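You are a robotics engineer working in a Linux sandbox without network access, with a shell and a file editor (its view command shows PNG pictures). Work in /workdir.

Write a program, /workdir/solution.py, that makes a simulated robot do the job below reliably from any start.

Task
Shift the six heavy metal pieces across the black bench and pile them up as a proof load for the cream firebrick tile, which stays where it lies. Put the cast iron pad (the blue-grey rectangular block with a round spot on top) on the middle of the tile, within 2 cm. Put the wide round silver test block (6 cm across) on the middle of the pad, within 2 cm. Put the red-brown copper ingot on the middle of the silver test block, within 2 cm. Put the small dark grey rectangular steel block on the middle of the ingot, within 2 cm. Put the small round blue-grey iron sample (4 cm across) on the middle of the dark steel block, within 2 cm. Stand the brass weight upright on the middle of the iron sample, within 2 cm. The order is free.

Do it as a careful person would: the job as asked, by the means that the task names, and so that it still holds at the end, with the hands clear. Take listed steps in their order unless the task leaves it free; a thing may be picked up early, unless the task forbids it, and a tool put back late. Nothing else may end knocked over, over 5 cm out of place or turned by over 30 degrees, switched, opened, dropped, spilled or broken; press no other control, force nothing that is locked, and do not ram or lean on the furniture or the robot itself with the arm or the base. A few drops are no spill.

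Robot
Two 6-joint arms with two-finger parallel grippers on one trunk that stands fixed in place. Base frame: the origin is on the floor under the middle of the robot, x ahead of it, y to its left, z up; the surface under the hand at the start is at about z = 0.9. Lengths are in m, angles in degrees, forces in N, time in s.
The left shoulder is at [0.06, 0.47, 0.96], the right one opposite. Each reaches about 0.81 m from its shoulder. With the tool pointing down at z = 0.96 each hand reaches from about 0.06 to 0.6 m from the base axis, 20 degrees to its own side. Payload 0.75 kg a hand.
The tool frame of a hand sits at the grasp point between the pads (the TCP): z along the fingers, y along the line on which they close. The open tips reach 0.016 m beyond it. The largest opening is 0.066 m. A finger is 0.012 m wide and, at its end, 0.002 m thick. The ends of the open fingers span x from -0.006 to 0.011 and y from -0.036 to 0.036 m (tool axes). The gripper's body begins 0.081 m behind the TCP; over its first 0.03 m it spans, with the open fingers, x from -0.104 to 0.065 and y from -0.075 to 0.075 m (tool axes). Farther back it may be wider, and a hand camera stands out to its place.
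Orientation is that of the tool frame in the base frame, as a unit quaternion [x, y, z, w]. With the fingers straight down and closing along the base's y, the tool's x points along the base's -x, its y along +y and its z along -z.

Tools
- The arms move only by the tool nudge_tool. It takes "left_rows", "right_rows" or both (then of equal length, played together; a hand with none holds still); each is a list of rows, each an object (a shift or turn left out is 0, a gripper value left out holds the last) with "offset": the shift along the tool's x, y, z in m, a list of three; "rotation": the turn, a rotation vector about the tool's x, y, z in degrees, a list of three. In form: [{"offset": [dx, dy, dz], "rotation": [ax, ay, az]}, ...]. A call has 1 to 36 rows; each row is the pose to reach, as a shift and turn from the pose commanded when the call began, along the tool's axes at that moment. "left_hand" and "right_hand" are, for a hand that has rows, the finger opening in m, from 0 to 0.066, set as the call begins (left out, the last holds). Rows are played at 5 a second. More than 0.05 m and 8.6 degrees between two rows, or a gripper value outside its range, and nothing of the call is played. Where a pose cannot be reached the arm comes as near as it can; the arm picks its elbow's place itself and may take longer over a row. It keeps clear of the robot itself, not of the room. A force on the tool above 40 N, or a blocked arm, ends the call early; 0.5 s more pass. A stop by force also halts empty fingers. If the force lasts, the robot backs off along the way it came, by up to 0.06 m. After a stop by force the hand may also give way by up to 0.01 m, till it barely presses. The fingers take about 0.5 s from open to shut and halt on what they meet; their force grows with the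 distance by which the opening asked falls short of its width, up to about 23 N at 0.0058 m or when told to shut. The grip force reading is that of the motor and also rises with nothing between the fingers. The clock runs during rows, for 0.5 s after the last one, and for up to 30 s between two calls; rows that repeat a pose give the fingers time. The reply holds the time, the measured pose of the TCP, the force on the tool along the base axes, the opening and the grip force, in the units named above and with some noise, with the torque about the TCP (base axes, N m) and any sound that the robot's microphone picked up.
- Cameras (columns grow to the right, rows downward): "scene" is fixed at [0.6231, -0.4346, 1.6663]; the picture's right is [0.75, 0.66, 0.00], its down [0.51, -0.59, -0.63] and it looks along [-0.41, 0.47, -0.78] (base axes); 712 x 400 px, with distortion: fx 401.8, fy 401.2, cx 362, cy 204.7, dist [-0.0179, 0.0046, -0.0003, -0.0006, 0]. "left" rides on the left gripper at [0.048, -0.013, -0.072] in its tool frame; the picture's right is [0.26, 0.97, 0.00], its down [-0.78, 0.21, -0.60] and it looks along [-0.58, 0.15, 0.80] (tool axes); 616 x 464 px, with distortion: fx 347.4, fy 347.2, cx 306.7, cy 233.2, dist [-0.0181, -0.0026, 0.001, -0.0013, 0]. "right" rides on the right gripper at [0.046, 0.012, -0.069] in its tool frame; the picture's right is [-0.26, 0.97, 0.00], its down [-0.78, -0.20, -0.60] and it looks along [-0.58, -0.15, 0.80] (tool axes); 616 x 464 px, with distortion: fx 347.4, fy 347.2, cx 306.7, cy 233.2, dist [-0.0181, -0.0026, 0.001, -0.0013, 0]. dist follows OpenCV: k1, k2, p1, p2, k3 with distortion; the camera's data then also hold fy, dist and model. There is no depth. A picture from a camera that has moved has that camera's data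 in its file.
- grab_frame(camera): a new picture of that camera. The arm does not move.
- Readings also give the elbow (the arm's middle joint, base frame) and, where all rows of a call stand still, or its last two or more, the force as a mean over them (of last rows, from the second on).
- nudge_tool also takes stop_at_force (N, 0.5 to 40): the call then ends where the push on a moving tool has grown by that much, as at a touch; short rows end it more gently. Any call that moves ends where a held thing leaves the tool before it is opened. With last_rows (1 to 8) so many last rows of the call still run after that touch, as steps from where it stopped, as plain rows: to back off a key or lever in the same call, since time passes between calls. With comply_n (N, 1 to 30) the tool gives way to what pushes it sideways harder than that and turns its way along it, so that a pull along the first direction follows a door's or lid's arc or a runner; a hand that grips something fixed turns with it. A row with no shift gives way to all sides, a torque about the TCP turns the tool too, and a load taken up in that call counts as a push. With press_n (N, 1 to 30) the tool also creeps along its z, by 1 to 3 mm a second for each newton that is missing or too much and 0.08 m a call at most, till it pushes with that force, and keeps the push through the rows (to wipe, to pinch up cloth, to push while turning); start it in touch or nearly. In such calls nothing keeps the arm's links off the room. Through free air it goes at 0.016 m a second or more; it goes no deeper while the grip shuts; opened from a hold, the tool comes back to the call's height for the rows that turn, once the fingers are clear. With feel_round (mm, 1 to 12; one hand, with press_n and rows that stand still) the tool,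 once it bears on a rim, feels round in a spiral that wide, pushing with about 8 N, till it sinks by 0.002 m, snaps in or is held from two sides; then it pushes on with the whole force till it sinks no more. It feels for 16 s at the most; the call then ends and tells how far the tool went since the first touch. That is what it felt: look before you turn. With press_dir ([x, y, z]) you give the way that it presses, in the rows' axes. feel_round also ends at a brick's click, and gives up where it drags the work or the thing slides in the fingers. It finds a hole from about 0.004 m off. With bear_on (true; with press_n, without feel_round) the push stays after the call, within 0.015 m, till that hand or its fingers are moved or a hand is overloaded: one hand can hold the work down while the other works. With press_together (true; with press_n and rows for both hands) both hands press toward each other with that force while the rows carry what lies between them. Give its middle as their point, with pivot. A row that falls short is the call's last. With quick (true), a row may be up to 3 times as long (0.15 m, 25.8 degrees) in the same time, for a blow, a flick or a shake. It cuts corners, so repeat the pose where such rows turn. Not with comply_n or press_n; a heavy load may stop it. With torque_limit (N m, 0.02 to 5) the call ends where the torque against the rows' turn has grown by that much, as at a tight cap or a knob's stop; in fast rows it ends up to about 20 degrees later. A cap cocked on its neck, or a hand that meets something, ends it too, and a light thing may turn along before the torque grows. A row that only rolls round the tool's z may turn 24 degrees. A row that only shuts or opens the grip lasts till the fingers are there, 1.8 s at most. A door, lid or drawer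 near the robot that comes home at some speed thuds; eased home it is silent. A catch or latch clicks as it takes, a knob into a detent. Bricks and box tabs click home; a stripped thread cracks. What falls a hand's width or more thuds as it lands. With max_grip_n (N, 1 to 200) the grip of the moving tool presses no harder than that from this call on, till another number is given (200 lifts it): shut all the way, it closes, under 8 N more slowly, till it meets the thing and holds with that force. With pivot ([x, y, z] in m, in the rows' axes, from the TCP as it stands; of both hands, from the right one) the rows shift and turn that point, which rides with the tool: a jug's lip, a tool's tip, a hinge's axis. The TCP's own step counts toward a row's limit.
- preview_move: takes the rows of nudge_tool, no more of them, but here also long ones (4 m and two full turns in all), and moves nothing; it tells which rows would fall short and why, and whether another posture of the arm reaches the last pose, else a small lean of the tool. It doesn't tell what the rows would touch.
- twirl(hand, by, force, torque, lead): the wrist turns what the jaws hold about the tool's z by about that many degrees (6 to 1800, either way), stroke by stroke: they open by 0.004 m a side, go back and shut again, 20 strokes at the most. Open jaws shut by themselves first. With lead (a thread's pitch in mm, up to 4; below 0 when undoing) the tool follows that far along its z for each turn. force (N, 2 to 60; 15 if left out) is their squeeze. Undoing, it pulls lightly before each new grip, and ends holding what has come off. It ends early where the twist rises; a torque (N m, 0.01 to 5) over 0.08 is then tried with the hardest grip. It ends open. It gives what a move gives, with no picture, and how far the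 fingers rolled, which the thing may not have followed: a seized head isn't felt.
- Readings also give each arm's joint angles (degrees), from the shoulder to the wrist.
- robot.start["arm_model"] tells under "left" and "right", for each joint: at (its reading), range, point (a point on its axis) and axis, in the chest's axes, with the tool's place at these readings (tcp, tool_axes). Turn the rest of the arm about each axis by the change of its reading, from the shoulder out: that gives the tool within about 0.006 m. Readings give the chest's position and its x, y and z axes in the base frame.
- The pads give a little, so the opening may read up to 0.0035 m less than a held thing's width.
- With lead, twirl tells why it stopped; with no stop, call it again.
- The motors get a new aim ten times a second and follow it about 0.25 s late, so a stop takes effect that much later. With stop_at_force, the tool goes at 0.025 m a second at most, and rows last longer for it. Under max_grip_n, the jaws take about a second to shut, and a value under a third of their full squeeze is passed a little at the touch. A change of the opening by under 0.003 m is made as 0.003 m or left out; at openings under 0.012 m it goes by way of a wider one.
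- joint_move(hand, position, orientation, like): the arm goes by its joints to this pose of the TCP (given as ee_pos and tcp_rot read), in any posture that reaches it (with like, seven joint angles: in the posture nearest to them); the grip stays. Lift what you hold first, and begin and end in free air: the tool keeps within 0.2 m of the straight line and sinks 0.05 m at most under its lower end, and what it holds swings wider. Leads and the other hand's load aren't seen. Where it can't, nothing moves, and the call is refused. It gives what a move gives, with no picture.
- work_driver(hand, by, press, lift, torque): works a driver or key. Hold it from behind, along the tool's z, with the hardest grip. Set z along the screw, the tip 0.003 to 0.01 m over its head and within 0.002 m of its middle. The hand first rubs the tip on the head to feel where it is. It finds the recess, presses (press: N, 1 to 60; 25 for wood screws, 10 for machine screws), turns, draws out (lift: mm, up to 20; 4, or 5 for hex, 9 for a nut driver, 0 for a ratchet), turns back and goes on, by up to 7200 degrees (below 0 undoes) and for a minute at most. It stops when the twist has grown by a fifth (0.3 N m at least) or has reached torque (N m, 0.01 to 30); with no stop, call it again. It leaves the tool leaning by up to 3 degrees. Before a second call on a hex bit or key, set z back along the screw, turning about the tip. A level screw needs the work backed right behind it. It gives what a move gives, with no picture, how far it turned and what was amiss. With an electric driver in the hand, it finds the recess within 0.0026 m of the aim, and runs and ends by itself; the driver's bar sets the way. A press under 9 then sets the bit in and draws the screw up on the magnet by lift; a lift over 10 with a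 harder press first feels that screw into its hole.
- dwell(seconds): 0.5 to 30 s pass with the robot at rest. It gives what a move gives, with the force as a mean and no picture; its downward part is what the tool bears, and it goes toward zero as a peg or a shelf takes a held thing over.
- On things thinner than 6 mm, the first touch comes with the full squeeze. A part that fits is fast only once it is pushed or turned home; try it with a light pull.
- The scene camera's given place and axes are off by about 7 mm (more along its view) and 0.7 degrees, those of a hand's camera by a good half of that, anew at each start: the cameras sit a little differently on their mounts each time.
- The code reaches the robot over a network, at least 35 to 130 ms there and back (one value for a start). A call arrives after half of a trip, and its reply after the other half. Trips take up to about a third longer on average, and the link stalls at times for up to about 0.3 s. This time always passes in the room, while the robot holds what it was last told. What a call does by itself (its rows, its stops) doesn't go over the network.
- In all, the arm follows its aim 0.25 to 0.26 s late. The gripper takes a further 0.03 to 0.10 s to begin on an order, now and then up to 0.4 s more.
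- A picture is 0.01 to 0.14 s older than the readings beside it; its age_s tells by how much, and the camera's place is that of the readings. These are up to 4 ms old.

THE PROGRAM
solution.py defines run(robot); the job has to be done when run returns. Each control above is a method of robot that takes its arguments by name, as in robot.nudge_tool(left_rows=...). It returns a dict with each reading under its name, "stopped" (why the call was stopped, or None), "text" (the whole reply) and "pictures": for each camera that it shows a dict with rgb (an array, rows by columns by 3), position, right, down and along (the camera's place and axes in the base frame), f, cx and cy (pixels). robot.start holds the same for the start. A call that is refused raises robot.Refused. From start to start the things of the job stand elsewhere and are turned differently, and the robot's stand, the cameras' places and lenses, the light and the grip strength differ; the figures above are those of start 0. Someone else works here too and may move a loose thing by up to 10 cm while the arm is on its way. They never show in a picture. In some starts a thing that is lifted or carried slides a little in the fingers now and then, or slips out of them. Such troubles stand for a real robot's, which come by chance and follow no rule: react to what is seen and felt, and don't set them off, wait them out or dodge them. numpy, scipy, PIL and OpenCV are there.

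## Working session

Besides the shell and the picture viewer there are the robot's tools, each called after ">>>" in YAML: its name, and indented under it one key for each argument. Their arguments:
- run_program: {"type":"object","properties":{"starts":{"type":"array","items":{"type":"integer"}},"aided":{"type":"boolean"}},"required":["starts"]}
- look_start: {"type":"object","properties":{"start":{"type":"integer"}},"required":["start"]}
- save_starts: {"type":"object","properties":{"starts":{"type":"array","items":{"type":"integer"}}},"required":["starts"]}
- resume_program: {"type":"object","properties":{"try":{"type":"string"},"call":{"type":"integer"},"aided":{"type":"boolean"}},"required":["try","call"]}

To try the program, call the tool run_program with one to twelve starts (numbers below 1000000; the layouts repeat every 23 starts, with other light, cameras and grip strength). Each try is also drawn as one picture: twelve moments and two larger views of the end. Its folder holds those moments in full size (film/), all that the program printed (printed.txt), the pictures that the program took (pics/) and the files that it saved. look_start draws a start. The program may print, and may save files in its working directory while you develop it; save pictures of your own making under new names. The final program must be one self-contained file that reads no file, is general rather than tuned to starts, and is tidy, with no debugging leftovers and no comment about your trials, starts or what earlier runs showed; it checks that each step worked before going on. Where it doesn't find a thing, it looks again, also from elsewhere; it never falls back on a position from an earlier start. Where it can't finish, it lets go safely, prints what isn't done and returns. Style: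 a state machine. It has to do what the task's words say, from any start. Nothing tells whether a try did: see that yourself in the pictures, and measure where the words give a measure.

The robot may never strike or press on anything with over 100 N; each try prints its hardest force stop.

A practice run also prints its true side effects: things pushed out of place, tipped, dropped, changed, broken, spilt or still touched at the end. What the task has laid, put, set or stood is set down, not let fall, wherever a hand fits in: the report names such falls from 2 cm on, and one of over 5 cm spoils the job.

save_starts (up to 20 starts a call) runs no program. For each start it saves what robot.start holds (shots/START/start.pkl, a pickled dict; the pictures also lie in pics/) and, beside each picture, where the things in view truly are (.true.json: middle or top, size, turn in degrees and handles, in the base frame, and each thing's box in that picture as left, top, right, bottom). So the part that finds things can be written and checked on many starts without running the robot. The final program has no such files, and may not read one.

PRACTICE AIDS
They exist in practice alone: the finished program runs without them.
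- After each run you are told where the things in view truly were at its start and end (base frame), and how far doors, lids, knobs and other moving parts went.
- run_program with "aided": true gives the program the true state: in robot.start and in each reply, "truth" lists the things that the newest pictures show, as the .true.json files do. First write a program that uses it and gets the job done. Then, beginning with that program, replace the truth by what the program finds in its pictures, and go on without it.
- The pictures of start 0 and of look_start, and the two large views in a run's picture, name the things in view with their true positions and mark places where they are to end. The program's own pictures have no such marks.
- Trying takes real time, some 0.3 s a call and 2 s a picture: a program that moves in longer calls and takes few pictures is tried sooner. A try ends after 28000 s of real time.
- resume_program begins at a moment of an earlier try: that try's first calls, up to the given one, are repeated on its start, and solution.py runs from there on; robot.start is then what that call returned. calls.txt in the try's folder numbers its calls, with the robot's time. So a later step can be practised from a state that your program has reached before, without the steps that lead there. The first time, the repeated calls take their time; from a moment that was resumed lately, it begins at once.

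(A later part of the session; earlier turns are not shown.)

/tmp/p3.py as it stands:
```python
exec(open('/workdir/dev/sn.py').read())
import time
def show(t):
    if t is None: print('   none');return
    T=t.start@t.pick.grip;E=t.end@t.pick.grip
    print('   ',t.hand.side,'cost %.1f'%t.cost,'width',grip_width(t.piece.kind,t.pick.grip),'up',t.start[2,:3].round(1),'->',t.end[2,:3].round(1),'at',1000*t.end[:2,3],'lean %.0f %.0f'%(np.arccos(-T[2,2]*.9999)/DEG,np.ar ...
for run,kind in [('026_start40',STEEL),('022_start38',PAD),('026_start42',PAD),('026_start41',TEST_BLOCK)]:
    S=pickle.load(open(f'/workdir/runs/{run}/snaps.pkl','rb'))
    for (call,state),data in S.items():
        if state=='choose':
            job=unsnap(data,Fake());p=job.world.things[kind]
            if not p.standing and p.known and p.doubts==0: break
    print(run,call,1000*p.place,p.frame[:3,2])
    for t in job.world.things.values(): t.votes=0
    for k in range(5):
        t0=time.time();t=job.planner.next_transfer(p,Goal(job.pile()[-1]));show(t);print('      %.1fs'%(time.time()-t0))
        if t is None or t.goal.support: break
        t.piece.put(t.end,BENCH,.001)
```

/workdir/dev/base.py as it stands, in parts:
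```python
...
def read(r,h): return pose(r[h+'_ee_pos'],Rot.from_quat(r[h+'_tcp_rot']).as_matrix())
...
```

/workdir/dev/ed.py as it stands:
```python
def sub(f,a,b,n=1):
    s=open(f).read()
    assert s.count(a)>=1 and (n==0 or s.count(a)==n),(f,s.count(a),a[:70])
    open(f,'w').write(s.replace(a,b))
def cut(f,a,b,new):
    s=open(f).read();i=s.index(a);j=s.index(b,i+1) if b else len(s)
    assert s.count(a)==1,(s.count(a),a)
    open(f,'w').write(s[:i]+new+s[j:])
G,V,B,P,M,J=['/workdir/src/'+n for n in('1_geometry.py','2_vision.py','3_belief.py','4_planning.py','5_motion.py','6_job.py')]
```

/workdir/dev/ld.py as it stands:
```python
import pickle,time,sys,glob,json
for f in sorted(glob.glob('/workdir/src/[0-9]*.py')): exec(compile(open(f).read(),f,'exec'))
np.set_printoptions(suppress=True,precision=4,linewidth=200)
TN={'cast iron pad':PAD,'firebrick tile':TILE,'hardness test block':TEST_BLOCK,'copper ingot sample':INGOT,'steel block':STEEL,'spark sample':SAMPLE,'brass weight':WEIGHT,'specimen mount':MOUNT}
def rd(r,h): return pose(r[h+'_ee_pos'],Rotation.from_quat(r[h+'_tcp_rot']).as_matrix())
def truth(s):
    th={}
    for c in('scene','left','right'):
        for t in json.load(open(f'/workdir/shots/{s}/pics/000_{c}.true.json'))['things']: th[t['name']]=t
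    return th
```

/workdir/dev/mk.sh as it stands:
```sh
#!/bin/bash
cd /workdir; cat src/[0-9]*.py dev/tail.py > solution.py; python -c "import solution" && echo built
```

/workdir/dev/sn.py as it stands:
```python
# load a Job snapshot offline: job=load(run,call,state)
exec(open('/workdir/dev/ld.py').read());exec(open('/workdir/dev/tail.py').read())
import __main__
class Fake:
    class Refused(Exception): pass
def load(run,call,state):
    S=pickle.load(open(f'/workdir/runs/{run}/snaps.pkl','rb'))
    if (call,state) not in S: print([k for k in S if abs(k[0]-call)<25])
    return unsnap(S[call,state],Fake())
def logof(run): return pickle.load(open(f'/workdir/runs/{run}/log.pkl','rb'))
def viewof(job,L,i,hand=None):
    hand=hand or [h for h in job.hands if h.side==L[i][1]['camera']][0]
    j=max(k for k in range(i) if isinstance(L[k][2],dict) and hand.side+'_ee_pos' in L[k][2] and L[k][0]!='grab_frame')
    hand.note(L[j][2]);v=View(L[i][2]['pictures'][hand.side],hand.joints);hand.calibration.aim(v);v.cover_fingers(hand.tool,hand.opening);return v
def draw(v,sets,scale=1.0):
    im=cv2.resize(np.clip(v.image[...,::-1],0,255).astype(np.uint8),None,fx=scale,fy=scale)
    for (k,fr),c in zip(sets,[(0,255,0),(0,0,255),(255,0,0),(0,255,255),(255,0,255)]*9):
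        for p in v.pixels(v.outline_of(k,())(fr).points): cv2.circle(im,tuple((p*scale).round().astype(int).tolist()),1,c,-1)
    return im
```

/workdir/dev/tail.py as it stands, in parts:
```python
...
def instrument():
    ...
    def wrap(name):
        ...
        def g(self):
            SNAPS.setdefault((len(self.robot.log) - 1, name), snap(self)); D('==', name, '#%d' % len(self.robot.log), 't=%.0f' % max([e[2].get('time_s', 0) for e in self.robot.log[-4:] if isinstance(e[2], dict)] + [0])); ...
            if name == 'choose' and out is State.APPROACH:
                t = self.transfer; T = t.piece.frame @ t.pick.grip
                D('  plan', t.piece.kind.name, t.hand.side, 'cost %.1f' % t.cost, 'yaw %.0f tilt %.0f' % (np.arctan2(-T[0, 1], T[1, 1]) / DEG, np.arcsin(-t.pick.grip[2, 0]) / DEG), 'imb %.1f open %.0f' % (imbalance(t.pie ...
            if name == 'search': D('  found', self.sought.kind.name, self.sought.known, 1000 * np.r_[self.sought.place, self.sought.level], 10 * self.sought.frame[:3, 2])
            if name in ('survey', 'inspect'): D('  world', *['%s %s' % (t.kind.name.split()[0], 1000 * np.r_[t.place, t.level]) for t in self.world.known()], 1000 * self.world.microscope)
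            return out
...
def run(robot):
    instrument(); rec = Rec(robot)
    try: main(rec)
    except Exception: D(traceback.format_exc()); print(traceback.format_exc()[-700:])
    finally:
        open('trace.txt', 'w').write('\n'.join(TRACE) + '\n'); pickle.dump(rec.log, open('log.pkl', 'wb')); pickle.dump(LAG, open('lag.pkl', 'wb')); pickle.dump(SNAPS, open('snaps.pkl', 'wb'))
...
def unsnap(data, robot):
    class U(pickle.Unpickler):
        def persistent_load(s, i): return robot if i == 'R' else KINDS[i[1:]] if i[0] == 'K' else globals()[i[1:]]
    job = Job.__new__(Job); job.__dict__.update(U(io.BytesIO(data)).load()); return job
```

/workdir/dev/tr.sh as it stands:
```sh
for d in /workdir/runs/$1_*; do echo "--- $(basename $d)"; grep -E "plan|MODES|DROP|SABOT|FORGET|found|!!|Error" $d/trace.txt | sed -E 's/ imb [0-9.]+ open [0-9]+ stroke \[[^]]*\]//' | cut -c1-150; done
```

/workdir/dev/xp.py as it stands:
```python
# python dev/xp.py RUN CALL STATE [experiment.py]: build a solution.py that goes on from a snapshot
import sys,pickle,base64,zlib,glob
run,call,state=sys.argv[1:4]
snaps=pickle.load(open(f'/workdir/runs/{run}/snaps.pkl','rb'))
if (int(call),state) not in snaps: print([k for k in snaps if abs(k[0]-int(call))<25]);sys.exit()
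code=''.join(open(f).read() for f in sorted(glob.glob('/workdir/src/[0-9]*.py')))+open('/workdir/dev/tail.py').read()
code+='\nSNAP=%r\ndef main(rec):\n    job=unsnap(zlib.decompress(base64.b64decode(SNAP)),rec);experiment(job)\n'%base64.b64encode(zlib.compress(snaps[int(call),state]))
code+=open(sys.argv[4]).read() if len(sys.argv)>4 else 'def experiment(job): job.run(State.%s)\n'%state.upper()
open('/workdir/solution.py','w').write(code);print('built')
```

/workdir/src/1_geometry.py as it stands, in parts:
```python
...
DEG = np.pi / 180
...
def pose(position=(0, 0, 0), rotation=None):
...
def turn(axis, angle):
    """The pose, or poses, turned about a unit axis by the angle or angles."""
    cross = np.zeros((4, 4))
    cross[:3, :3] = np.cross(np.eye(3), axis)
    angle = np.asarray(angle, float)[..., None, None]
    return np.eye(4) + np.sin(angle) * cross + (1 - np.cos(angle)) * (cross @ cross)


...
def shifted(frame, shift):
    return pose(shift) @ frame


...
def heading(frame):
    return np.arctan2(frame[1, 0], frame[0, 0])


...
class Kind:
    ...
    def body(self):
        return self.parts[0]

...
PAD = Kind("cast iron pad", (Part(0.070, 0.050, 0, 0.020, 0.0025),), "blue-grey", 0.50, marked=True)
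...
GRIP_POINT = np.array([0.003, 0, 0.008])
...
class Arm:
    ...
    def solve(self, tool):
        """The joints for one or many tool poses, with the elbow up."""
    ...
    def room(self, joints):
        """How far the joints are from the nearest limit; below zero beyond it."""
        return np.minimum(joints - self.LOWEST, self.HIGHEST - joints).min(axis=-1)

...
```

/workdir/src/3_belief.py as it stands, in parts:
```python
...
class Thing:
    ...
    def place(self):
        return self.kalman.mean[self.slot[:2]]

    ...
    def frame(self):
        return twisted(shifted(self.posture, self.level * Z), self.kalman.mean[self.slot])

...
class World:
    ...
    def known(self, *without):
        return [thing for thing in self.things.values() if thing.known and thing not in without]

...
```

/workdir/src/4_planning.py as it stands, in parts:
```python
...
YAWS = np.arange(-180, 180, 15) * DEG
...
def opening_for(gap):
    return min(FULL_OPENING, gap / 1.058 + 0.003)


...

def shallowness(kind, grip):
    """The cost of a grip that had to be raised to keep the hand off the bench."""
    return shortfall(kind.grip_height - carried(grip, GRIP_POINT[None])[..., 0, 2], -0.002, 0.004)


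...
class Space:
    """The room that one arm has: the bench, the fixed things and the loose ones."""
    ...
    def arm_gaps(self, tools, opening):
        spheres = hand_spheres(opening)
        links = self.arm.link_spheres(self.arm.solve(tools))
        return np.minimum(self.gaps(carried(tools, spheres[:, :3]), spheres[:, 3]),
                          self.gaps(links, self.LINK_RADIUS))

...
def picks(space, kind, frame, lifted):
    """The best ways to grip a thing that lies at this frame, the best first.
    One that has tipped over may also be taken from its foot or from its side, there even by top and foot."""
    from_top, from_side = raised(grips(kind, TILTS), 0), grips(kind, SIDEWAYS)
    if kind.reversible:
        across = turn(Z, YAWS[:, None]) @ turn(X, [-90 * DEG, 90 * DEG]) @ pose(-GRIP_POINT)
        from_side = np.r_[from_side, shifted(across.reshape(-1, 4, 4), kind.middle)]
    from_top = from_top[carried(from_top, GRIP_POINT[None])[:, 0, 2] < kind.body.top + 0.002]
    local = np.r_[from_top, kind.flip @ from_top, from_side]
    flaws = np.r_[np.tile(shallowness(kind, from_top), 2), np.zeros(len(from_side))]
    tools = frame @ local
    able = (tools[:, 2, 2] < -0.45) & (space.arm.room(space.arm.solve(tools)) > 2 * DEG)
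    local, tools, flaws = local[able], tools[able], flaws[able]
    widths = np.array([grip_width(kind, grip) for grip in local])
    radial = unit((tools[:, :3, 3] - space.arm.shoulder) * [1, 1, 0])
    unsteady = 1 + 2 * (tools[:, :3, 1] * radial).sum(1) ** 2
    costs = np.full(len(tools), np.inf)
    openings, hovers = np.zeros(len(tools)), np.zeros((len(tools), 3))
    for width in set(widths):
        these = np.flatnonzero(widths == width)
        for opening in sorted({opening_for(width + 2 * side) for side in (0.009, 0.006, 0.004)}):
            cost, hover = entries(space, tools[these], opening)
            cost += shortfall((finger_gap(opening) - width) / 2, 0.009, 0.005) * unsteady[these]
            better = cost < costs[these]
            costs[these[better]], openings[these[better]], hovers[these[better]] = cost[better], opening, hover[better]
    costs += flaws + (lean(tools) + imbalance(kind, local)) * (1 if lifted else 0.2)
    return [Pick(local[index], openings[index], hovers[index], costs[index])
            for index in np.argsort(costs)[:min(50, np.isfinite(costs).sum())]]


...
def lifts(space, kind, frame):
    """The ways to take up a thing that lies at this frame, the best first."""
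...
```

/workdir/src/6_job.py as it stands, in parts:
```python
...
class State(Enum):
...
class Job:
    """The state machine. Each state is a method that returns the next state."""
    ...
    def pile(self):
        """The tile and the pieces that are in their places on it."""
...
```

```bash
cd /workdir; export OMP_NUM_THREADS=1 OPENBLAS_NUM_THREADS=1; cat > /tmp/p4.py <<'E'
exec(open('/workdir/dev/sn.py').read())
job=load('022_start38',69,'choose');W=job.world;p=W.things[PAD];kind=PAD
print(1000*W.microscope,[(t.kind.name,t.place.round(4)*1000,round(heading(t.frame)/DEG)) for t in W.known()]);print(p.frame.round(2))
hand=job.hands[0];sp=Space(W,hand.arm,p)
across = turn(Z, YAWS[:, None]) @ turn(X, [-90 * DEG, 90 * DEG]) @ pose(-GRIP_POINT)
local=shifted(across.reshape(-1, 4, 4), kind.middle);tools=p.frame@local;ok=tools[:,2,2]<-.45;tools=tools[ok]
g=sp.arm_gaps(tools,opening_for(.028));print(g.argmin(1),(1000*g.min(1)).round(0),(sp.arm.room(sp.arm.solve(tools))/DEG).round(),sep='\n')
print(len(picks(sp,kind,p.frame,True)),len(lifts(sp,kind,p.frame)))
E
python /tmp/p4.py
```

```text
[440.5  61.  900. ] [('firebrick tile', array([380.4, -98.5]), -68), ('cast iron pad', array([ 460.7, -141.6]), -91), ('silver test block', array([357.5,  29.3]), 0), ('copper ingot', array([ 491.2, -164.9]), -89), ('steel block', array([348.9, 132.3]), 13), ('iron sample', array([391.8, 204.6]), 0), ('brass weight', array([ 606.3, -169.4]), 0), ('specimen mount', array([367.2, 274.3]), 0)]
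[[-0.   0.  -1.   0.5]
 [-1.   0.   0.  -0.1]
 [ 0.   1.   0.   0.9]
 [ 0.   0.   0.   1. ]]
[14 14  1  1  1 14 14 14 14  1  1  1  1  1  0 14 14 14]
[ -4.  -4. -13. -31. -44.  -2.  -3.  -3.  -4. -10. -34. -43. -44. -46. -24.  -4.  -4.  -4.]
[ 33.  19.  -5. -21. -21.  35.  40.  43.  39.  32.  17. -10. -21. -21.  34.  40.  43.  40.]
0 0
```

```bash
cd /workdir; export OMP_NUM_THREADS=1 OPENBLAS_NUM_THREADS=1; cat > /tmp/e3.py <<'E'
exec(open('dev/ed.py').read())
sub(P,'''        across = turn(Z, YAWS[:, None]) @ turn(X, [-90 * DEG, 90 * DEG]) @ pose(-GRIP_POINT)
        from_side = np.r_[from_side, shifted(across.reshape(-1, 4, 4), kind.middle)]
''','''        from_side = np.r_[from_side, face_grips(kind)]
''')
sub(P,'''def shallowness(kind, grip):''','''def face_grips(kind):
    """Tool poses, in the thing's frame, that hold it by its top and its foot."""
    offsets = [0] if kind.body.round else np.array([0, -0.3, 0.3]) * kind.body.length
    yaws, rolls, offsets = np.array(list(product(YAWS, (-90 * DEG, 90 * DEG), offsets))).T
    return pose(kind.middle + np.outer(offsets, X)) @ turn(Z, yaws) @ turn(X, rolls) @ pose(-GRIP_POINT)


def shallowness(kind, grip):''')
sub(P,'''from its foot or from its side, there even by top and foot."""''','''from its foot or from its side."""''')
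E
python /tmp/e3.py; bash dev/mk.sh; sed -i "s/for run,kind in \[.*/for run,kind in [('022_start38',PAD)]:/" /tmp/p3.py; python /tmp/p3.py; cat dev/t9.py
```

```text
built
022_start38 69 [ 460.7 -141.6] [-1.  0.  0.]
    right cost 12.5 width 0.02 up [0. 1. 0.] -> [0. 1. 0.] at [ 460.7 -221.6] lean 15 15 stroke [ -0. -80.   0.] None
      19.8s
    right cost 2.8 width 0.02 up [-0.  1. -0.] -> [1. 0. 0.] at [ 380.5 -231. ] lean 30 60 stroke [ 0.  0. 30.] None
      34.6s
    right cost 2.7 width 0.05 up [1. 0. 0.] -> [0. 0. 1.] at [ 380.5 -241. ] lean 40 50 stroke [ 0.  0. 30.] None
      0.6s
    right cost 0.5 width 0.05 up [0. 0. 1.] -> [0. 0. 1.] at [380.4 -98.5] lean 10 10 stroke [ 0.  0. 30.] PILE
      0.3s
# planner on synthetic layouts: python dev/t9.py seeds...
src=open('/workdir/dev/t8.py').read();head,body=src.split("if __name__=='__main__':")
exec(head);mk0=mk;REAL=[mk0(s) for s in range(23)]
def mk(s):
    r=np.random.default_rng(s);st,w0,arms=REAL[r.integers(23)]
    w=World();w.kalman.mean[w.microscope_slot]=w0.microscope[:2];w.microscope_known=True
    while True:
        for t in w.things.values(): t.known=False
        for k,t in w.things.items():
            for _ in range(200):
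                o=REAL[r.integers(23)][1];ot=o.things[k]
                p=ot.place-o.microscope[:2]+w.microscope[:2]+r.uniform(-.015,.015,2)
                f=pose([*p,BENCH])@turn(Z,-np.pi/2 if k in(PAD,INGOT) else r.uniform(-3.14,3.14))
                h=carried(f,k.hull());w.microscope_known=False;g=w.gap(t,h);w.microscope_known=True
                if ot.known and g>.012 and w.gap(t,h)>0 and h[:,0].min()>w.microscope[0]-.125 and np.linalg.norm(p-[.06,-.47])<.62 or k is not None and ot.known and g>.012 and w.gap(t,h)>0 and h[:,0].min()>w.microscope[0]-.125 and k not in(WEIGHT,INGOT): t.put(f,BENCH,.001);break
        if all(t.known for t in w.things.values()): return st,w,arms
if __name__=='__main__': exec('if True:'+body)
```

```bash
cd /workdir; export OMP_NUM_THREADS=1 OPENBLAS_NUM_THREADS=1; sed -i 's/job.__dict__.update(U(io.BytesIO(data)).load()); return job/job.__dict__.update(U(io.BytesIO(data)).load()); [t.__dict__.setdefault("votes", 0) for t in job.world.things.values()]; return job/; s/np.arccos(-T\[2, 2\])/np.arccos(-.9999 * T[2, 2])/; s/np.arccos(-(t.end @ t.pick.grip)\[2, 2\])/np.arccos(-.9999 * (t.end @ t.pick.grip)[2, 2])/' dev/tail.py; cat > dev/until.py <<'E'
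def experiment(job):
    ch = Job.choose; n0 = len(job.pile())
    def choose(self):
        if len(self.pile()) > n0: return State.FINISH
        return ch(self)
    Job.choose = choose; job.run(State.CHOOSE)
E
python dev/xp.py 022_start38 69 choose dev/until.py
```

```text
built
```

>>> resume_program:
  try: "022_start38"
  call: 69

```text
start 38: the program ran to its end; ended at 335 s after 82 calls; force stops 0; side effects: none; picture: runs/027_start38/film.png
truly, at the start (base frame, m): cast iron pad middle [0.395, -0.294, 0.91], turned -90.0 degrees; firebrick tile middle [0.381, -0.099, 0.916], turned 112.0 degrees; hardness test block middle [0.359, 0.029, 0.907], turned 117.0 degrees; copper ingot sample middle [0.491, -0.166, 0.911], turned -90.0 degrees; steel block middle [0.351, 0.132, 0.912], turned -168.0 degrees; spark sample middle [0.394, 0.204, 0.909], turned -45.0 degrees; brass weight middle [0.607, -0.171, 0.929], turned -137.0 degrees; microscope lamp knob middle [0.429, 0.11, 0.94], turned to 0.0 degrees (shut 0.0, open 120.0); metallurgical microscope photo button middle [0.434, 0.048, 0.946], slid to -0.0 (shut 0.0, open 0.004); metallurgical microscope power switch middle [0.435, 0.0, 0.941], turned to -0.0 degrees (shut 0.0, open 24.0); specimen mount middle [0.37, 0.274, 0.91], turned -110.0 degrees; focus knob middle [0.51, -0.04, 0.948], turned to 0.0 degrees (shut 0.0, open 270.0); objective turret middle [0.667, 0.058, 1.017], turned to 0.0 degrees (shut 0.0, open 120.0); specimen dryer power switch middle [0.505, 0.42, 0.943], turned to -0.0 degrees (shut 0.0, open 24.0)
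truly, at the end (base frame, m): cast iron pad middle [0.381, -0.099, 0.942], turned 97.0 degrees; firebrick tile middle [0.375, -0.098, 0.916], turned 107.0 degrees; hardness test block middle [0.359, 0.029, 0.907], turned 117.0 degrees; copper ingot sample middle [0.503, -0.237, 0.911], turned -91.0 degrees; steel block middle [0.351, 0.132, 0.912], turned -168.0 degrees; spark sample middle [0.394, 0.204, 0.909], turned -45.0 degrees; brass weight middle [0.607, -0.171, 0.929], turned -137.0 degrees; specimen dryer power switch middle [0.505, 0.42, 0.943], turned to -0.0 degrees (shut 0.0, open 24.0); specimen mount middle [0.37, 0.274, 0.91], turned -110.0 degrees
truly, parts that move: microscope lamp knob turns from 0 (shut) to 120 (open) degrees: 0 at the start, 0 to 0 on the way, 0 at the end; metallurgical microscope photo button slides from 0 (shut) to 4 (open) mm: -0 at the start, -0 to -0 on the way, -0 at the end; metallurgical microscope power switch turns from 0 (shut) to 24 (open) degrees: -0 at the start, -0 to -0 on the way, -0 at the end; focus knob turns from 0 (shut) to 270 (open) degrees: 0 at the start, 0 to 0 on the way, 0 at the end; objective turret turns from 0 (shut) to 120 (open) degrees: 0 at the start, 0 to 0 on the way, 0 at the end; specimen dryer power switch turns from 0 (shut) to 24 (open) degrees: -0 at the start, -0 to -0 on the way, -0 at the end; dishes drawer slides from 0 (shut) to 440 (open) mm: 0 at the start, 0 to 0 on the way, 0 at the end
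Not on the pile: silver test block, copper ingot, steel block, iron sample, brass weight.
```

```bash
cd /workdir; bash dev/tr.sh 027; grep -E "look|opening|lowered" runs/027_start38/trace.txt | cut -c1-130 | head -50
```

```text
--- 027_start38
  plan cast iron pad right cost 12.5 yaw 89 tilt -0 to [ 460.7 -221.6] TIPPED [-1.  0.  0.] -> [-1.  0.  0.] lean 15 15.
  plan cast iron pad right cost 7.0 yaw -90 tilt -0 to [ 500.8 -110.6] TIPPED [-1.  0.  0.] -> [-0. -1.  0.] lean 45 45.
  plan cast iron pad right cost 2.6 yaw -92 tilt 50 to [ 380.3 -240.7] TIPPED [-0. -1.  0.] -> [0. 0. 1.] lean 40 50.
  plan cast iron pad right cost 0.5 yaw -0 tilt -10 to firebrick tile 
  look#2 casp:S0.3 copi:S0.3 iros:S1.3 
  look#4 casp:S0.3 copi:M iros:S0.3 spem:S0.4 
  look#6 casp:S0.3 iros:S0.3 spem:S0.3 
  opening 0.0 -> 19.8 moved [-0.   0.1 -0.3]
  opening 29.5 -> 29.8 moved [-0.1 -0.   0.1]
  look#11 casp:S0.6 copi:S74.7 iros:S0.6 spem:S0.7 
  look#15 casp:S0.7 copi:S2.1 
  look#17 casp:S0.2 copi:S0.7 
  look#19 casp:S0.6 
  opening 0.0 -> 19.8 moved [-0.   0.  -0.3]
  look#22 casp:S grip [-0.7  0.2 -0.  -0.8 -0.5 -1. ]
  look#26 copi:S1.4 casp:S grip [ 0.3  0.5 -1.   0.1 -2.4 -1.1]
  look#28 copi:S1.1 casp:S grip [-0.1  0.1 -0.3 -0.6  0.8 -0.1]
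  lowered [ 0.3  0.2 -2.1] steps 2 True
  opening 37.0 -> 36.8 moved [-0.1  0.1  0. ]
  look#34 casp:S1.4 copi:S0.5 braw:S0.9 
  look#38 casp:S0.8 copi:S1.2 
  look#40 casp:S0.4 copi:S0.3 
  look#42 casp:S0.5 
  opening 0.0 -> 49.8 moved [1.  0.8 0.2]
  look#45 copi:S0.4 casp:S grip [-0.3 -0.1 -0.1  0.1 -0.   0.4]
  look#49 braw:S2.5 casp:S grip [-0.3  0.1 -0.2 -0.2  0.4 -0. ]
  look#51 braw:S0.7 casp:S grip [ 0.   0.  -0.1  0.   0.1  0. ]
  lowered [ 1.1  0.6 -3.9] steps 3 True
  opening 65.4 -> 65.8 moved [-0.4 -0.2 -0.3]
  look#58 casp:S1.1 copi:S1.2 braw:S1.5 
  look#60 casp:S1.0 copi:S0.8 braw:S0.5 
  look#62 casp:S0.4 copi:S0.5 
  look#65 casp:S0.4 copi:S0.6 
  opening 0.0 -> 49.8 moved [-0.2 -0.  -0.3]
  look#68 copi:S0.7 casp:S grip [ 0.  -0.1 -0.2 -0.6  0.3  0. ]
  look#71 casp:S grip [-0.2 -0.1 -0.1  0.4 -0.7 -0. ]
  look#74 casp:S grip [ 0.   0.1 -0.   0.  -0.1 -0.1]
  lowered [ 0.4 -0.  -4.3] steps 3 True
  opening 65.4 -> 65.8 moved [-0.2 -0.2  0.2]
  look#81 firt:S6.2 casp:S6.6 copi:S0.3 
```

```bash
cd /workdir; export OMP_NUM_THREADS=1 OPENBLAS_NUM_THREADS=1; python dev/xp.py 026_start40 217 choose dev/until.py
```

```text
built
```

>>> resume_program:
  try: "026_start40"
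  call: 217

```text
start 40: the program ran to its end; ended at 592 s after 77 calls; force stops 0; side effects: none; picture: runs/028_start40/film.png
truly, at the start (base frame, m): cast iron pad middle [0.381, -0.231, 0.91], turned -90.0 degrees; firebrick tile middle [0.352, -0.083, 0.916], turned -40.0 degrees; hardness test block middle [0.335, 0.032, 0.907], turned -106.0 degrees; copper ingot sample middle [0.522, -0.327, 0.911], turned -90.0 degrees; steel block middle [0.357, 0.116, 0.912], turned 125.0 degrees; spark sample middle [0.359, 0.192, 0.909], turned 139.0 degrees; brass weight middle [0.543, -0.151, 0.929], turned 88.0 degrees; microscope lamp knob middle [0.379, 0.11, 0.94], turned to 0.0 degrees (shut 0.0, open 120.0); metallurgical microscope photo button middle [0.385, 0.048, 0.946], slid to -0.0 (shut 0.0, open 0.004); metallurgical microscope power switch middle [0.385, 0.0, 0.941], turned to -0.0 degrees (shut 0.0, open 24.0); specimen mount middle [0.32, 0.266, 0.91], turned -110.0 degrees; focus knob middle [0.46, -0.04, 0.948], turned to 0.0 degrees (shut 0.0, open 270.0); specimen dryer heat switch middle [0.455, 0.37, 0.943], turned to -0.0 degrees (shut 0.0, open 24.0); objective turret middle [0.617, 0.058, 1.017], turned to 0.0 degrees (shut 0.0, open 120.0); dishes drawer middle [0.515, 0.02, 0.764], slid to 0.0 (shut 0.0, open 0.44)
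truly, at the end (base frame, m): cast iron pad middle [0.355, -0.079, 0.942], turned -83.0 degrees; firebrick tile middle [0.354, -0.081, 0.916], turned -39.0 degrees; hardness test block middle [0.353, -0.081, 0.959], turned -84.0 degrees; copper ingot sample middle [0.356, -0.082, 0.978], turned -105.0 degrees; steel block middle [0.356, -0.081, 1.001], turned -45.0 degrees; spark sample middle [0.359, 0.192, 0.909], turned 139.0 degrees; brass weight middle [0.543, -0.151, 0.929], turned 88.0 degrees; ultrasonic bath power switch middle [0.444, 0.547, 0.945], turned to -0.0 degrees (shut 0.0, open 24.0); ultrasonic bath start button middle [0.444, 0.588, 0.952], slid to -0.0 (shut 0.0, open 0.004); bath timer knob middle [0.438, 0.645, 0.943], turned to 0.0 degrees (shut 0.0, open 120.0); specimen mount middle [0.32, 0.266, 0.91], turned -110.0 degrees
truly, parts that move: microscope lamp knob turns from 0 (shut) to 120 (open) degrees: 0 at the start, 0 to 0 on the way, 0 at the end; metallurgical microscope photo button slides from 0 (shut) to 4 (open) mm: -0 at the start, -0 to -0 on the way, -0 at the end; metallurgical microscope power switch turns from 0 (shut) to 24 (open) degrees: -0 at the start, -0 to -0 on the way, -0 at the end; focus knob turns from 0 (shut) to 270 (open) degrees: 0 at the start, 0 to 0 on the way, 0 at the end; specimen dryer heat switch turns from 0 (shut) to 24 (open) degrees: -0 at the start, -0 to -0 on the way, -0 at the end; objective turret turns from 0 (shut) to 120 (open) degrees: 0 at the start, 0 to 0 on the way, 0 at the end; dishes drawer slides from 0 (shut) to 440 (open) mm: 0 at the start, 0 to 0 on the way, 0 at the end; ultrasonic bath power switch turns from 0 (shut) to 24 (open) degrees: -0 at the start, -0 to -0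 on the way, -0 at the end
Not on the pile: iron sample, brass weight.
```

```bash
cd /workdir; bash dev/mk.sh; cat dev/sab.py >> solution.py
```

```text
built
```

>>> run_program:
  starts: [41,42,43]

```text
start 41: the program ran to its end; ended at 285 s after 144 calls; force stops 0; side effects: kept ingot tipped; picture: runs/029_start41/film.png
truly, at the start (base frame, m): cast iron pad middle [0.357, -0.264, 0.91], turned -90.0 degrees; firebrick tile middle [0.315, -0.136, 0.916], turned -176.0 degrees; hardness test block middle [0.312, -0.042, 0.907], turned -175.0 degrees; copper ingot sample middle [0.413, -0.289, 0.911], turned -90.0 degrees; steel block middle [0.315, 0.055, 0.912], turned -90.0 degrees; spark sample middle [0.296, 0.139, 0.909], turned -171.0 degrees; brass weight middle [0.414, -0.118, 0.929], turned 162.0 degrees; metallurgical microscope photo button middle [0.385, 0.098, 0.946], slid to -0.0 (shut 0.0, open 0.004); metallurgical microscope power switch middle [0.385, 0.05, 0.941], turned to -0.0 degrees (shut 0.0, open 24.0); microscope lamp knob middle [0.379, 0.16, 0.94], turned to 0.0 degrees (shut 0.0, open 120.0); specimen mount middle [0.32, 0.205, 0.91], turned -110.0 degrees; focus knob middle [0.46, 0.01, 0.948], turned to 0.0 degrees (shut 0.0, open 270.0); objective turret middle [0.617, 0.108, 1.017], turned to 0.0 degrees (shut 0.0, open 120.0); dishes drawer middle [0.515, 0.07, 0.764], slid to 0.0 (shut 0.0, open 0.44)
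truly, at the end (base frame, m): cast iron pad middle [0.314, -0.136, 0.942], turned -176.0 degrees; firebrick tile middle [0.315, -0.136, 0.916], turned -176.0 degrees; hardness test block middle [0.312, -0.042, 0.907], turned -175.0 degrees; copper ingot sample middle [0.356, -0.041, 0.918], turned -96.0 degrees; steel block middle [0.315, 0.055, 0.912], turned -90.0 degrees; spark sample middle [0.296, 0.139, 0.909], turned -171.0 degrees; brass weight middle [0.414, -0.118, 0.929], turned 162.0 degrees; ultrasonic bath power switch middle [0.444, 0.597, 0.945], turned to -0.0 degrees (shut 0.0, open 24.0); specimen dryer heat switch middle [0.455, 0.42, 0.943], turned to -0.0 degrees (shut 0.0, open 24.0); dryer fan middle [0.55, 0.43, 0.982], turned to 0.0 degrees (shut 0.0, open 360.0); specimen mount middle [0.32, 0.205, 0.91], turned -110.0 degrees; microscope lamp knob middle [0.379, 0.16, 0.94], turned to 0.0 degrees (shut 0.0, open 120.0)
truly, parts that move: metallurgical microscope photo button slides from 0 (shut) to 4 (open) mm: -0 at the start, -0 to -0 on the way, -0 at the end; metallurgical microscope power switch turns from 0 (shut) to 24 (open) degrees: -0 at the start, -0 to -0 on the way, -0 at the end; microscope lamp knob turns from 0 (shut) to 120 (open) degrees: 0 at the start, 0 to 0 on the way, 0 at the end; focus knob turns from 0 (shut) to 270 (open) degrees: 0 at the start, 0 to 0 on the way, 0 at the end; objective turret turns from 0 (shut) to 120 (open) degrees: 0 at the start, 0 to 0 on the way, 0 at the end; dishes drawer slides from 0 (shut) to 440 (open) mm: 0 at the start, 0 to 0 on the way, 0 at the end; specimen dryer heat switch turns from 0 (shut) to 24 (open) degrees: -0 at the start, -0 to -0 on the way, -0 at the end; dryer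 fan turns from 0 (shut) to 360 (open) degrees: 0 at the start, 0 to 0 on the way, 0 at the end
A move has ended early: dev drop
The cast iron pad has slipped out.
A move has ended early: dev drop
The copper ingot has slipped out.
There is no way to move the silver test block.
There is no way to move the silver test block.
There is no way to move the silver test block.
There is no way to move the silver test block.
Not on the pile: silver test block, copper ingot, steel block, iron sample, brass weight.

start 42: the program ran to its end; ended at 695 s after 351 calls; force stops 0; side effects: none; picture: runs/029_start42/film.png
truly, at the start (base frame, m): cast iron pad middle [0.378, -0.248, 0.91], turned -90.0 degrees; firebrick tile middle [0.311, -0.086, 0.916], turned -93.0 degrees; hardness test block middle [0.315, 0.029, 0.907], turned -90.0 degrees; copper ingot sample middle [0.477, -0.205, 0.911], turned -90.0 degrees; steel block middle [0.339, 0.104, 0.912], turned -68.0 degrees; spark sample middle [0.339, 0.179, 0.909], turned -75.0 degrees; brass weight middle [0.469, -0.12, 0.929], turned 151.0 degrees; microscope lamp knob middle [0.379, 0.11, 0.94], turned to 0.0 degrees (shut 0.0, open 120.0); metallurgical microscope photo button middle [0.385, 0.048, 0.946], slid to -0.0 (shut 0.0, open 0.004); metallurgical microscope power switch middle [0.385, 0.0, 0.941], turned to -0.0 degrees (shut 0.0, open 24.0); specimen mount middle [0.32, 0.259, 0.91], turned -110.0 degrees; focus knob middle [0.46, -0.04, 0.948], turned to 0.0 degrees (shut 0.0, open 270.0); objective turret middle [0.617, 0.058, 1.017], turned to 0.0 degrees (shut 0.0, open 120.0); specimen dryer heat switch middle [0.455, 0.37, 0.943], turned to -0.0 degrees (shut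 0.0, open 24.0); specimen dryer power switch middle [0.455, 0.42, 0.943], turned to -0.0 degrees (shut 0.0, open 24.0); dishes drawer middle [0.515, 0.02, 0.764], slid to 0.0 (shut 0.0, open 0.44)
truly, at the end (base frame, m): cast iron pad middle [0.308, -0.083, 0.942], turned -99.0 degrees; firebrick tile middle [0.31, -0.086, 0.916], turned -93.0 degrees; hardness test block middle [0.309, -0.083, 0.959], turned -19.0 degrees; copper ingot sample middle [0.308, -0.082, 0.978], turned -70.0 degrees; steel block middle [0.309, -0.081, 1.001], turned -69.0 degrees; spark sample middle [0.31, -0.082, 1.023], turned -100.0 degrees; brass weight middle [0.308, -0.081, 1.061], turned 140.0 degrees; ultrasonic bath power switch middle [0.444, 0.547, 0.945], turned to -0.0 degrees (shut 0.0, open 24.0); specimen dryer power switch middle [0.455, 0.42, 0.943], turned to -0.0 degrees (shut 0.0, open 24.0); bath timer knob middle [0.438, 0.645, 0.943], turned to 0.0 degrees (shut 0.0, open 120.0); specimen dryer heat switch middle [0.455, 0.37, 0.943], turned to -0.0 degrees (shut 0.0, open 24.0); specimen mount middle [0.32, 0.259, 0.91], turned -110.0 degrees
truly, parts that move: microscope lamp knob turns from 0 (shut) to 120 (open) degrees: 0 at the start, 0 to 0 on the way, 0 at the end; metallurgical microscope photo button slides from 0 (shut) to 4 (open) mm: -0 at the start, -0 to -0 on the way, -0 at the end; metallurgical microscope power switch turns from 0 (shut) to 24 (open) degrees: -0 at the start, -0 to -0 on the way, -0 at the end; focus knob turns from 0 (shut) to 270 (open) degrees: 0 at the start, 0 to 0 on the way, 0 at the end; objective turret turns from 0 (shut) to 120 (open) degrees: 0 at the start, 0 to 0 on the way, 0 at the end; specimen dryer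 heat switch turns from 0 (shut) to 24 (open) degrees: -0 at the start, -0 to -0 on the way, -0 at the end; specimen dryer power switch turns from 0 (shut) to 24 (open) degrees: -0 at the start, -0 to -0 on the way, -0 at the end; dishes drawer slides from 0 (shut) to 440 (open) mm: 0 at the start, 0 to 0 on the way, 0 at the end
A move has ended early: dev drop
The cast iron pad has slipped out.
A move has ended early: dev drop
The silver test block has slipped out.
The silver test block does not show where it is expected.
A move has ended early: dev drop
The copper ingot has slipped out.
A move has ended early: dev drop
The steel block has slipped out.
A move has ended early: dev drop
The iron sample has slipped out.
A move has ended early: dev drop
The brass weight has slipped out.
The pile is complete.

start 43: the program ran to its end; ended at 1112 s after 432 calls; force stops 0; side effects: kept pad tipped; kept weight tipped; kept weight was dropped, not set down; picture: runs/029_start43/film.png
truly, at the start (base frame, m): cast iron pad middle [0.431, -0.241, 0.91], turned -90.0 degrees; firebrick tile middle [0.403, -0.054, 0.916], turned 151.0 degrees; hardness test block middle [0.398, 0.05, 0.907], turned -90.0 degrees; copper ingot sample middle [0.615, -0.206, 0.911], turned -90.0 degrees; steel block middle [0.343, 0.117, 0.912], turned 12.0 degrees; spark sample middle [0.387, 0.183, 0.909], turned -106.0 degrees; brass weight middle [0.585, -0.029, 0.929], turned 140.0 degrees; metallurgical microscope power switch middle [0.435, 0.1, 0.941], turned to -0.0 degrees (shut 0.0, open 24.0); metallurgical microscope photo button middle [0.435, 0.148, 0.946], slid to -0.0 (shut 0.0, open 0.004); microscope lamp knob middle [0.429, 0.21, 0.94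], turned to 0.0 degrees (shut 0.0, open 120.0); focus knob middle [0.51, 0.06, 0.948], turned to 0.0 degrees (shut 0.0, open 270.0); specimen mount middle [0.403, 0.28, 0.91], turned -110.0 degrees; objective turret middle [0.667, 0.158, 1.017], turned to 0.0 degrees (shut 0.0, open 120.0)
truly, at the end (base frame, m): cast iron pad middle [0.4, -0.052, 0.942], turned -176.0 degrees; firebrick tile middle [0.401, -0.055, 0.916], turned 153.0 degrees; hardness test block middle [0.401, -0.052, 0.959], turned -129.0 degrees; copper ingot sample middle [0.402, -0.051, 0.978], turned -132.0 degrees; steel block middle [0.402, -0.051, 1.001], turned -42.0 degrees; spark sample middle [0.402, -0.052, 1.023], turned -159.0 degrees; brass weight middle [0.623, -0.995, 0.78], turned 84.0 degrees; specimen dryer power switch middle [0.505, 0.52, 0.943], turned to -0.0 degrees (shut 0.0, open 24.0); specimen dryer heat switch middle [0.505, 0.47, 0.943], turned to -0.0 degrees (shut 0.0, open 24.0); ultrasonic bath power switch middle [0.494, 0.647, 0.945], turned to -0.0 degrees (shut 0.0, open 24.0); specimen mount middle [0.403, 0.28, 0.91], turned -110.0 degrees; dryer fan middle [0.6, 0.48, 0.982], turned to 0.0 degrees (shut 0.0, open 360.0); microscope lamp knob middle [0.429, 0.21, 0.94], turned to 0.3 degrees (shut 0.0, open 120.0); bath timer knob middle [0.488, 0.745, 0.943], turned to 0.0 degrees (shut 0.0, open 120.0)
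truly, parts that move: metallurgical microscope power switch turns from 0 (shut) to 24 (open) degrees: -0 at the start, -0 to -0 on the way, -0 at the end; metallurgical microscope photo button slides from 0 (shut) to 4 (open) mm: -0 at the start, -0 to -0 on the way, -0 at the end; microscope lamp knob turns from 0 (shut) to 120 (open) degrees: 0 at the start, 0 to 0.3 on the way, 0.3 at the end; focus knob turns from 0 (shut) to 270 (open) degrees: 0 at the start, 0 to 0 on the way, 0 at the end; objective turret turns from 0 (shut) to 120 (open) degrees: 0 at the start, 0 to 0 on the way, 0 at the end; specimen dryer heat switch turns from 0 (shut) to 24 (open) degrees: -0 at the start, -0 to -0 on the way, -0 at the end; specimen dryer power switch turns from 0 (shut) to 24 (open) degrees: -0 at the start, -0 to -0 on the way, -0 at the end; ultrasonic bath power switch turns from 0 (shut) to 24 (open) degrees: -0 at the start, -0 to -0 on the way, -0 at the end
A move has ended early: dev drop
The cast iron pad has slipped out.
A move has ended early: dev drop
The silver test block has slipped out.
A move has ended early: stopped in row 4 (right hand): the held thing left the tool; the commanded pose is now the measured one
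The silver test block has slipped out.
A move has ended early: dev drop
The copper ingot has slipped out.
A move has ended early: dev drop
The steel block has slipped out.
A move has ended early: dev drop
The iron sample has slipped out.
A move has ended early: dev drop
The brass weight has slipped out.
A move has ended early: stopped in row 8 (right hand): the held thing left the tool; the commanded pose is now the measured one
The brass weight has slipped out.
The brass weight is nowhere to be seen.
Not on the pile: brass weight.
```

```bash
cd /workdir; bash dev/tr.sh 029 | cut -c1-135
```

```text
--- 029_start41
  MODES lean lean lean drop invert drop
  plan cast iron pad right cost 0.0 yaw 89 tilt -10 to [ 351.  -236.9] 
  plan cast iron pad right cost 4.1 yaw -91 tilt 20 to firebrick tile 
  DROP lean cast iron pad [ 350.3 -184.2  952.6]
!! A move has ended early: dev drop
  found cast iron pad True [ 385.9 -208.9  900. ] [-0.  0. 10.]
  plan copper ingot right cost 1.1 yaw -90 tilt -20 to [ 512.8 -122.4] 
  DROP lean copper ingot [345.  -42.4 936.3]
!! A move has ended early: dev drop
  plan cast iron pad right cost 3.5 yaw 37 tilt 30 to [ 386.1 -230.6] 
  plan cast iron pad right cost 0.3 yaw 38 tilt 10 to firebrick tile 
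!! There is no way to move the silver test block.
  found silver test block True [310.6 -42.5 900. ] [-0.  0. 10.]
!! There is no way to move the silver test block.
  found silver test block True [310.5 -42.5 900. ] [-0.  0. 10.]
!! There is no way to move the silver test block.
  found silver test block True [310.5 -42.5 900. ] [-0.  0. 10.]
!! There is no way to move the silver test block.
--- 029_start42
  MODES drop lean drop lean lean drop
  plan cast iron pad right cost 0.1 yaw -90 tilt -0 to firebrick tile 
  DROP drop cast iron pad [ 360.6 -206.4  941.9]
!! A move has ended early: dev drop
  found cast iron pad True [ 358.5 -204.8  900. ] [-0.  0. 10.]
  plan cast iron pad right cost 0.0 yaw -91 tilt -0 to firebrick tile 
  plan silver test block right cost 4.2 yaw 45 tilt 20 to cast iron pad 
  DROP lean silver test block [ 367.  -126.9  952.1]
!! A move has ended early: dev drop
  found silver test block True [ 353.7 -119.6  900. ] [ 8.6 -1.   5. ]
  plan silver test block right cost 3.9 yaw 1 tilt 50 to [ 362.5 -224.2] TIPPED [ 0.9 -0.1  0.5] -> [0. 0. 1.] lean 16 50.
!! The silver test block does not show where it is expected.
  found silver test block True [ 355.  -128.4  900. ] [ 7.7 -0.5  6.3]
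  plan silver test block right cost 3.4 yaw -2 tilt 50 to [ 362.2 -224.4] TIPPED [ 0.8 -0.1  0.6] -> [0. 0. 1.] lean 2 50.
  plan silver test block right cost 1.5 yaw 45 tilt 10 to cast iron pad 
  plan copper ingot right cost 0.2 yaw -90 tilt -10 to silver test block 
  DROP drop copper ingot [ 424.  -200.6  964.2]
!! A move has ended early: dev drop
  found copper ingot True [ 422.4 -200.   900. ] [ 0. -0. 10.]
  plan copper ingot right cost 0.2 yaw 92 tilt 10 to silver test block 
  plan steel block left cost 1.3 yaw -158 tilt -30 to [308.9  69.7] 
  plan steel block right cost 3.0 yaw -158 tilt -40 to copper ingot 
  DROP lean steel block [312.5  74.1 931.7]
!! A move has ended early: dev drop
  found steel block True [313.5  74.7 900. ] [ 0. -0. 10.]
  plan steel block right cost 2.6 yaw -158 tilt -40 to copper ingot 
  plan iron sample left cost 4.7 yaw -0 tilt 50 to steel block 
  DROP lean iron sample [339.9 173.5 931.5]
!! A move has ended early: dev drop
  found iron sample True [338.6 162.6 900. ] [-0.  0. 10.]
  plan iron sample left cost 4.1 yaw -15 tilt 50 to steel block 
  plan brass weight right cost 1.0 yaw -105 tilt -20 to iron sample 
  DROP drop brass weight [ 393.3 -102.3 1017.2]
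!! A move has ended early: dev drop
  found brass weight True [ 390.1 -102.8  900. ] [-0. -0. 10.]
  plan brass weight right cost 2.0 yaw -60 tilt -30 to iron sample 
--- 029_start43
  MODES lean lean lean lean lean drop
  plan cast iron pad right cost 1.6 yaw -91 tilt -20 to firebrick tile 
  DROP lean cast iron pad [ 450.9 -107.9  953. ]
!! A move has ended early: dev drop
  found cast iron pad True [ 511.9 -107.9  900. ] [ 0. -0. 10.]
  plan cast iron pad right cost 2.3 yaw 64 tilt 30 to firebrick tile 
  plan silver test block left cost 9.5 yaw -30 tilt 40 to cast iron pad 
  DROP lean silver test block [395.7   9.3 951.4]
!! A move has ended early: dev drop
  found silver test block True [384.5   3.7 900. ] [3.6 6.6 6.6]
  plan silver test block right cost 10.3 yaw -135 tilt -70 to [ 384.7 -170.3] TIPPED [0.4 0.7 0.7] -> [-0.5 -0.9  0. ] lean 30 20.
!! A move has ended early: stopped in row 4 (right hand): the held thing left the tool; the commanded pose is now the measured one
  found silver test block True [391.4  67.3 900. ] [ 0.  0. 10.]
  plan silver test block right cost 7.5 yaw 48 tilt 40 to cast iron pad 
  plan copper ingot right cost 2.0 yaw -1 tilt 40 to [ 522.8 -191.7] 
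  plan copper ingot right cost 1.5 yaw -92 tilt -30 to silver test block 
  DROP lean copper ingot [ 450.6 -106.1  952.9]
!! A move has ended early: dev drop
  found copper ingot True [489.7 -96.9 900. ] [-0.  0. 10.]
  plan copper ingot right cost 4.5 yaw 38 tilt 30 to [ 432.  -165.9] 
  found copper ingot True [ 436.3 -155.2  900. ] [-0.  0. 10.]
  plan copper ingot right cost 1.5 yaw 38 tilt 30 to silver test block 
  plan steel block left cost 6.4 yaw -169 tilt -40 to copper ingot 
  DROP lean steel block [392.2 197.2 941.6]
!! A move has ended early: dev drop
  found steel block True [379.1 235.5 900. ] [-0. -0. 10.]
  plan steel block left cost 1.5 yaw -10 tilt 30 to [357.1 235.5] 
  plan steel block left cost 5.4 yaw -9 tilt 50 to copper ingot 
  plan iron sample left cost 4.3 yaw 15 tilt 50 to steel block 
  DROP lean iron sample [385.9 175.6 931.3]
!! A move has ended early: dev drop
  found iron sample True [385.  176.4 900. ] [-0.  0. 10.]
  plan iron sample left cost 4.3 yaw 15 tilt 50 to steel block 
  plan brass weight right cost 1.8 yaw 60 tilt 60 to [526.  -91.3] 
  plan brass weight right cost 1.9 yaw 45 tilt 30 to iron sample 
  DROP drop brass weight [520.  -89.5 969. ]
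!! A move has ended early: dev drop
  found brass weight True [522.7 -95.  900. ] [-0.  0. 10.]
  plan brass weight right cost 1.9 yaw 45 tilt 30 to iron sample 
!! A move has ended early: stopped in row 8 (right hand): the held thing left the tool; the commanded pose is now the measured one
!! The brass weight is nowhere to be seen.
  found brass weight False [401.9 -54.3 900. ] [ 0.  0. 10.]
```

```bash
cd /workdir; export OMP_NUM_THREADS=1; n=$(grep -n "left the tool" runs/029_start43/trace.txt | tail -1 | cut -d: -f1); sed -n "$((n-12)),$((n+12))p" runs/029_start43/trace.txt | cut -c1-170; cat > /tmp/q.py <<'E'
import pickle,numpy as np
L=pickle.load(open('/workdir/runs/029_start43/log.pkl','rb'))
i=[i for i,(n,k,o) in enumerate(L) if isinstance(o,dict) and o.get('stopped') and 'left the tool' in o['stopped']][-1]
for j in range(i-4,i+3):
    n,k,o=L[j]
    if n!='grab_frame': print(j,n,len(k.get('right_rows',[])),o['time_s'],o['right_ee_pos'],o['right_tcp_rot'],o['right_grip_width'],o['stopped'],[(x,o[x]) for x in o if 'sound' in x or 'heard' in x])
E
python /tmp/q.py
```

```text
  move r 1 to [ 497.1 -120.9  997. ] miss [1.1 0.9 0.7] ang 0.5
  look#353 braw:S0.4 
  move r 1 to [ 510.2 -107.6  964.2] miss [ 0.5  1.1 -0.1] ang 0.3
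  look#355 braw:S0.3 
  move r 1 to [521.5 -96.2 936.4] miss [-0.5  0.3 -0.4] ang 0.4
  look#357 braw:S0.2 
== grip #358 t=705
  opening 0.0 -> 40.0 moved [ 0.   0.6 -0.1]
== lift #359 t=707
  move r 1 to [521.9 -96.  966.7] miss [ 1.1  0.  -0.1] ang 0.1
  look#360 braw:S grip [ 0.2  0.2 -0.1 -0.2  1.3  0.2]
== carry #361 t=710
!! A move has ended early: stopped in row 8 (right hand): the held thing left the tool; the commanded pose is now the measured one
== recover #366 t=722
== choose #367 t=723
== search #367 t=723
  move r 1 to [ 348.2  -97.4 1046.7] miss [ 0.6 -0.8  2.9] ang 0.2
  look#368 firt:S0.6 casp:S3.3 silb:S0.6 copi:S1.3 steb:S1.0 iros:S0.5 
  move r 1 to [ 412.4 -122.4 1046.7] miss [1.5 0.7 1.5] ang 0.6
  look#370 firt:S1.0 casp:S1.0 silb:S1.0 copi:S1.5 steb:S1.1 iros:S1.1 spem:S3.1 
  move r 1 to [ 333.4  -46.8 1046.6] miss [-0.3  0.7  0.8] ang 0.3
  look#372 firt:S0.7 casp:S0.7 silb:S0.9 copi:S0.6 steb:S0.6 iros:S0.6 
  move r 1 to [ 209.1  -49.5 1093.8] miss [-0.8  1.1  1.4] ang 0.5
  look#374 firt:S0.7 casp:S0.6 silb:S0.6 copi:S0.6 steb:S0.6 iros:S0.6 
  move r 1 to [ 354.9 -214.5 1022.4] miss [-0.5  0.3  0.3] ang 0.3
361 nudge_tool 11 712.6 [0.48, -0.0938, 1.0418] [-0.511, 0.813, 0.149, 0.236] 0.04 None []
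362 nudge_tool 13 715.8 [0.4696, -0.0875, 1.0946] [-0.351, 0.895, 0.108, 0.252] 0.04 None []
363 nudge_tool 8 717.9 [0.4531, -0.0846, 1.1137] [-0.353, 0.892, 0.113, 0.26] 0.04 None []
364 nudge_tool 5 719.5 [0.4449, -0.0739, 1.1022] [-0.357, 0.89, 0.112, 0.259] 0.04 None []
365 nudge_tool 8 721.9 [0.3985, -0.0486, 1.1134] [-0.367, 0.88, 0.128, 0.274] 0.0 stopped in row 8 (right hand): the held thing left the tool; the commanded pose is now the measured one []
366 joint_move 0 722.6 [0.3985, -0.0487, 1.1133] [-0.367, 0.88, 0.128, 0.274] 0.0 None []
367 nudge_tool 6 724.4 [0.3466, -0.0882, 1.0488] [-0.349, 0.896, 0.111, 0.249] 0.0656 None [('heard', 'thud')]
```

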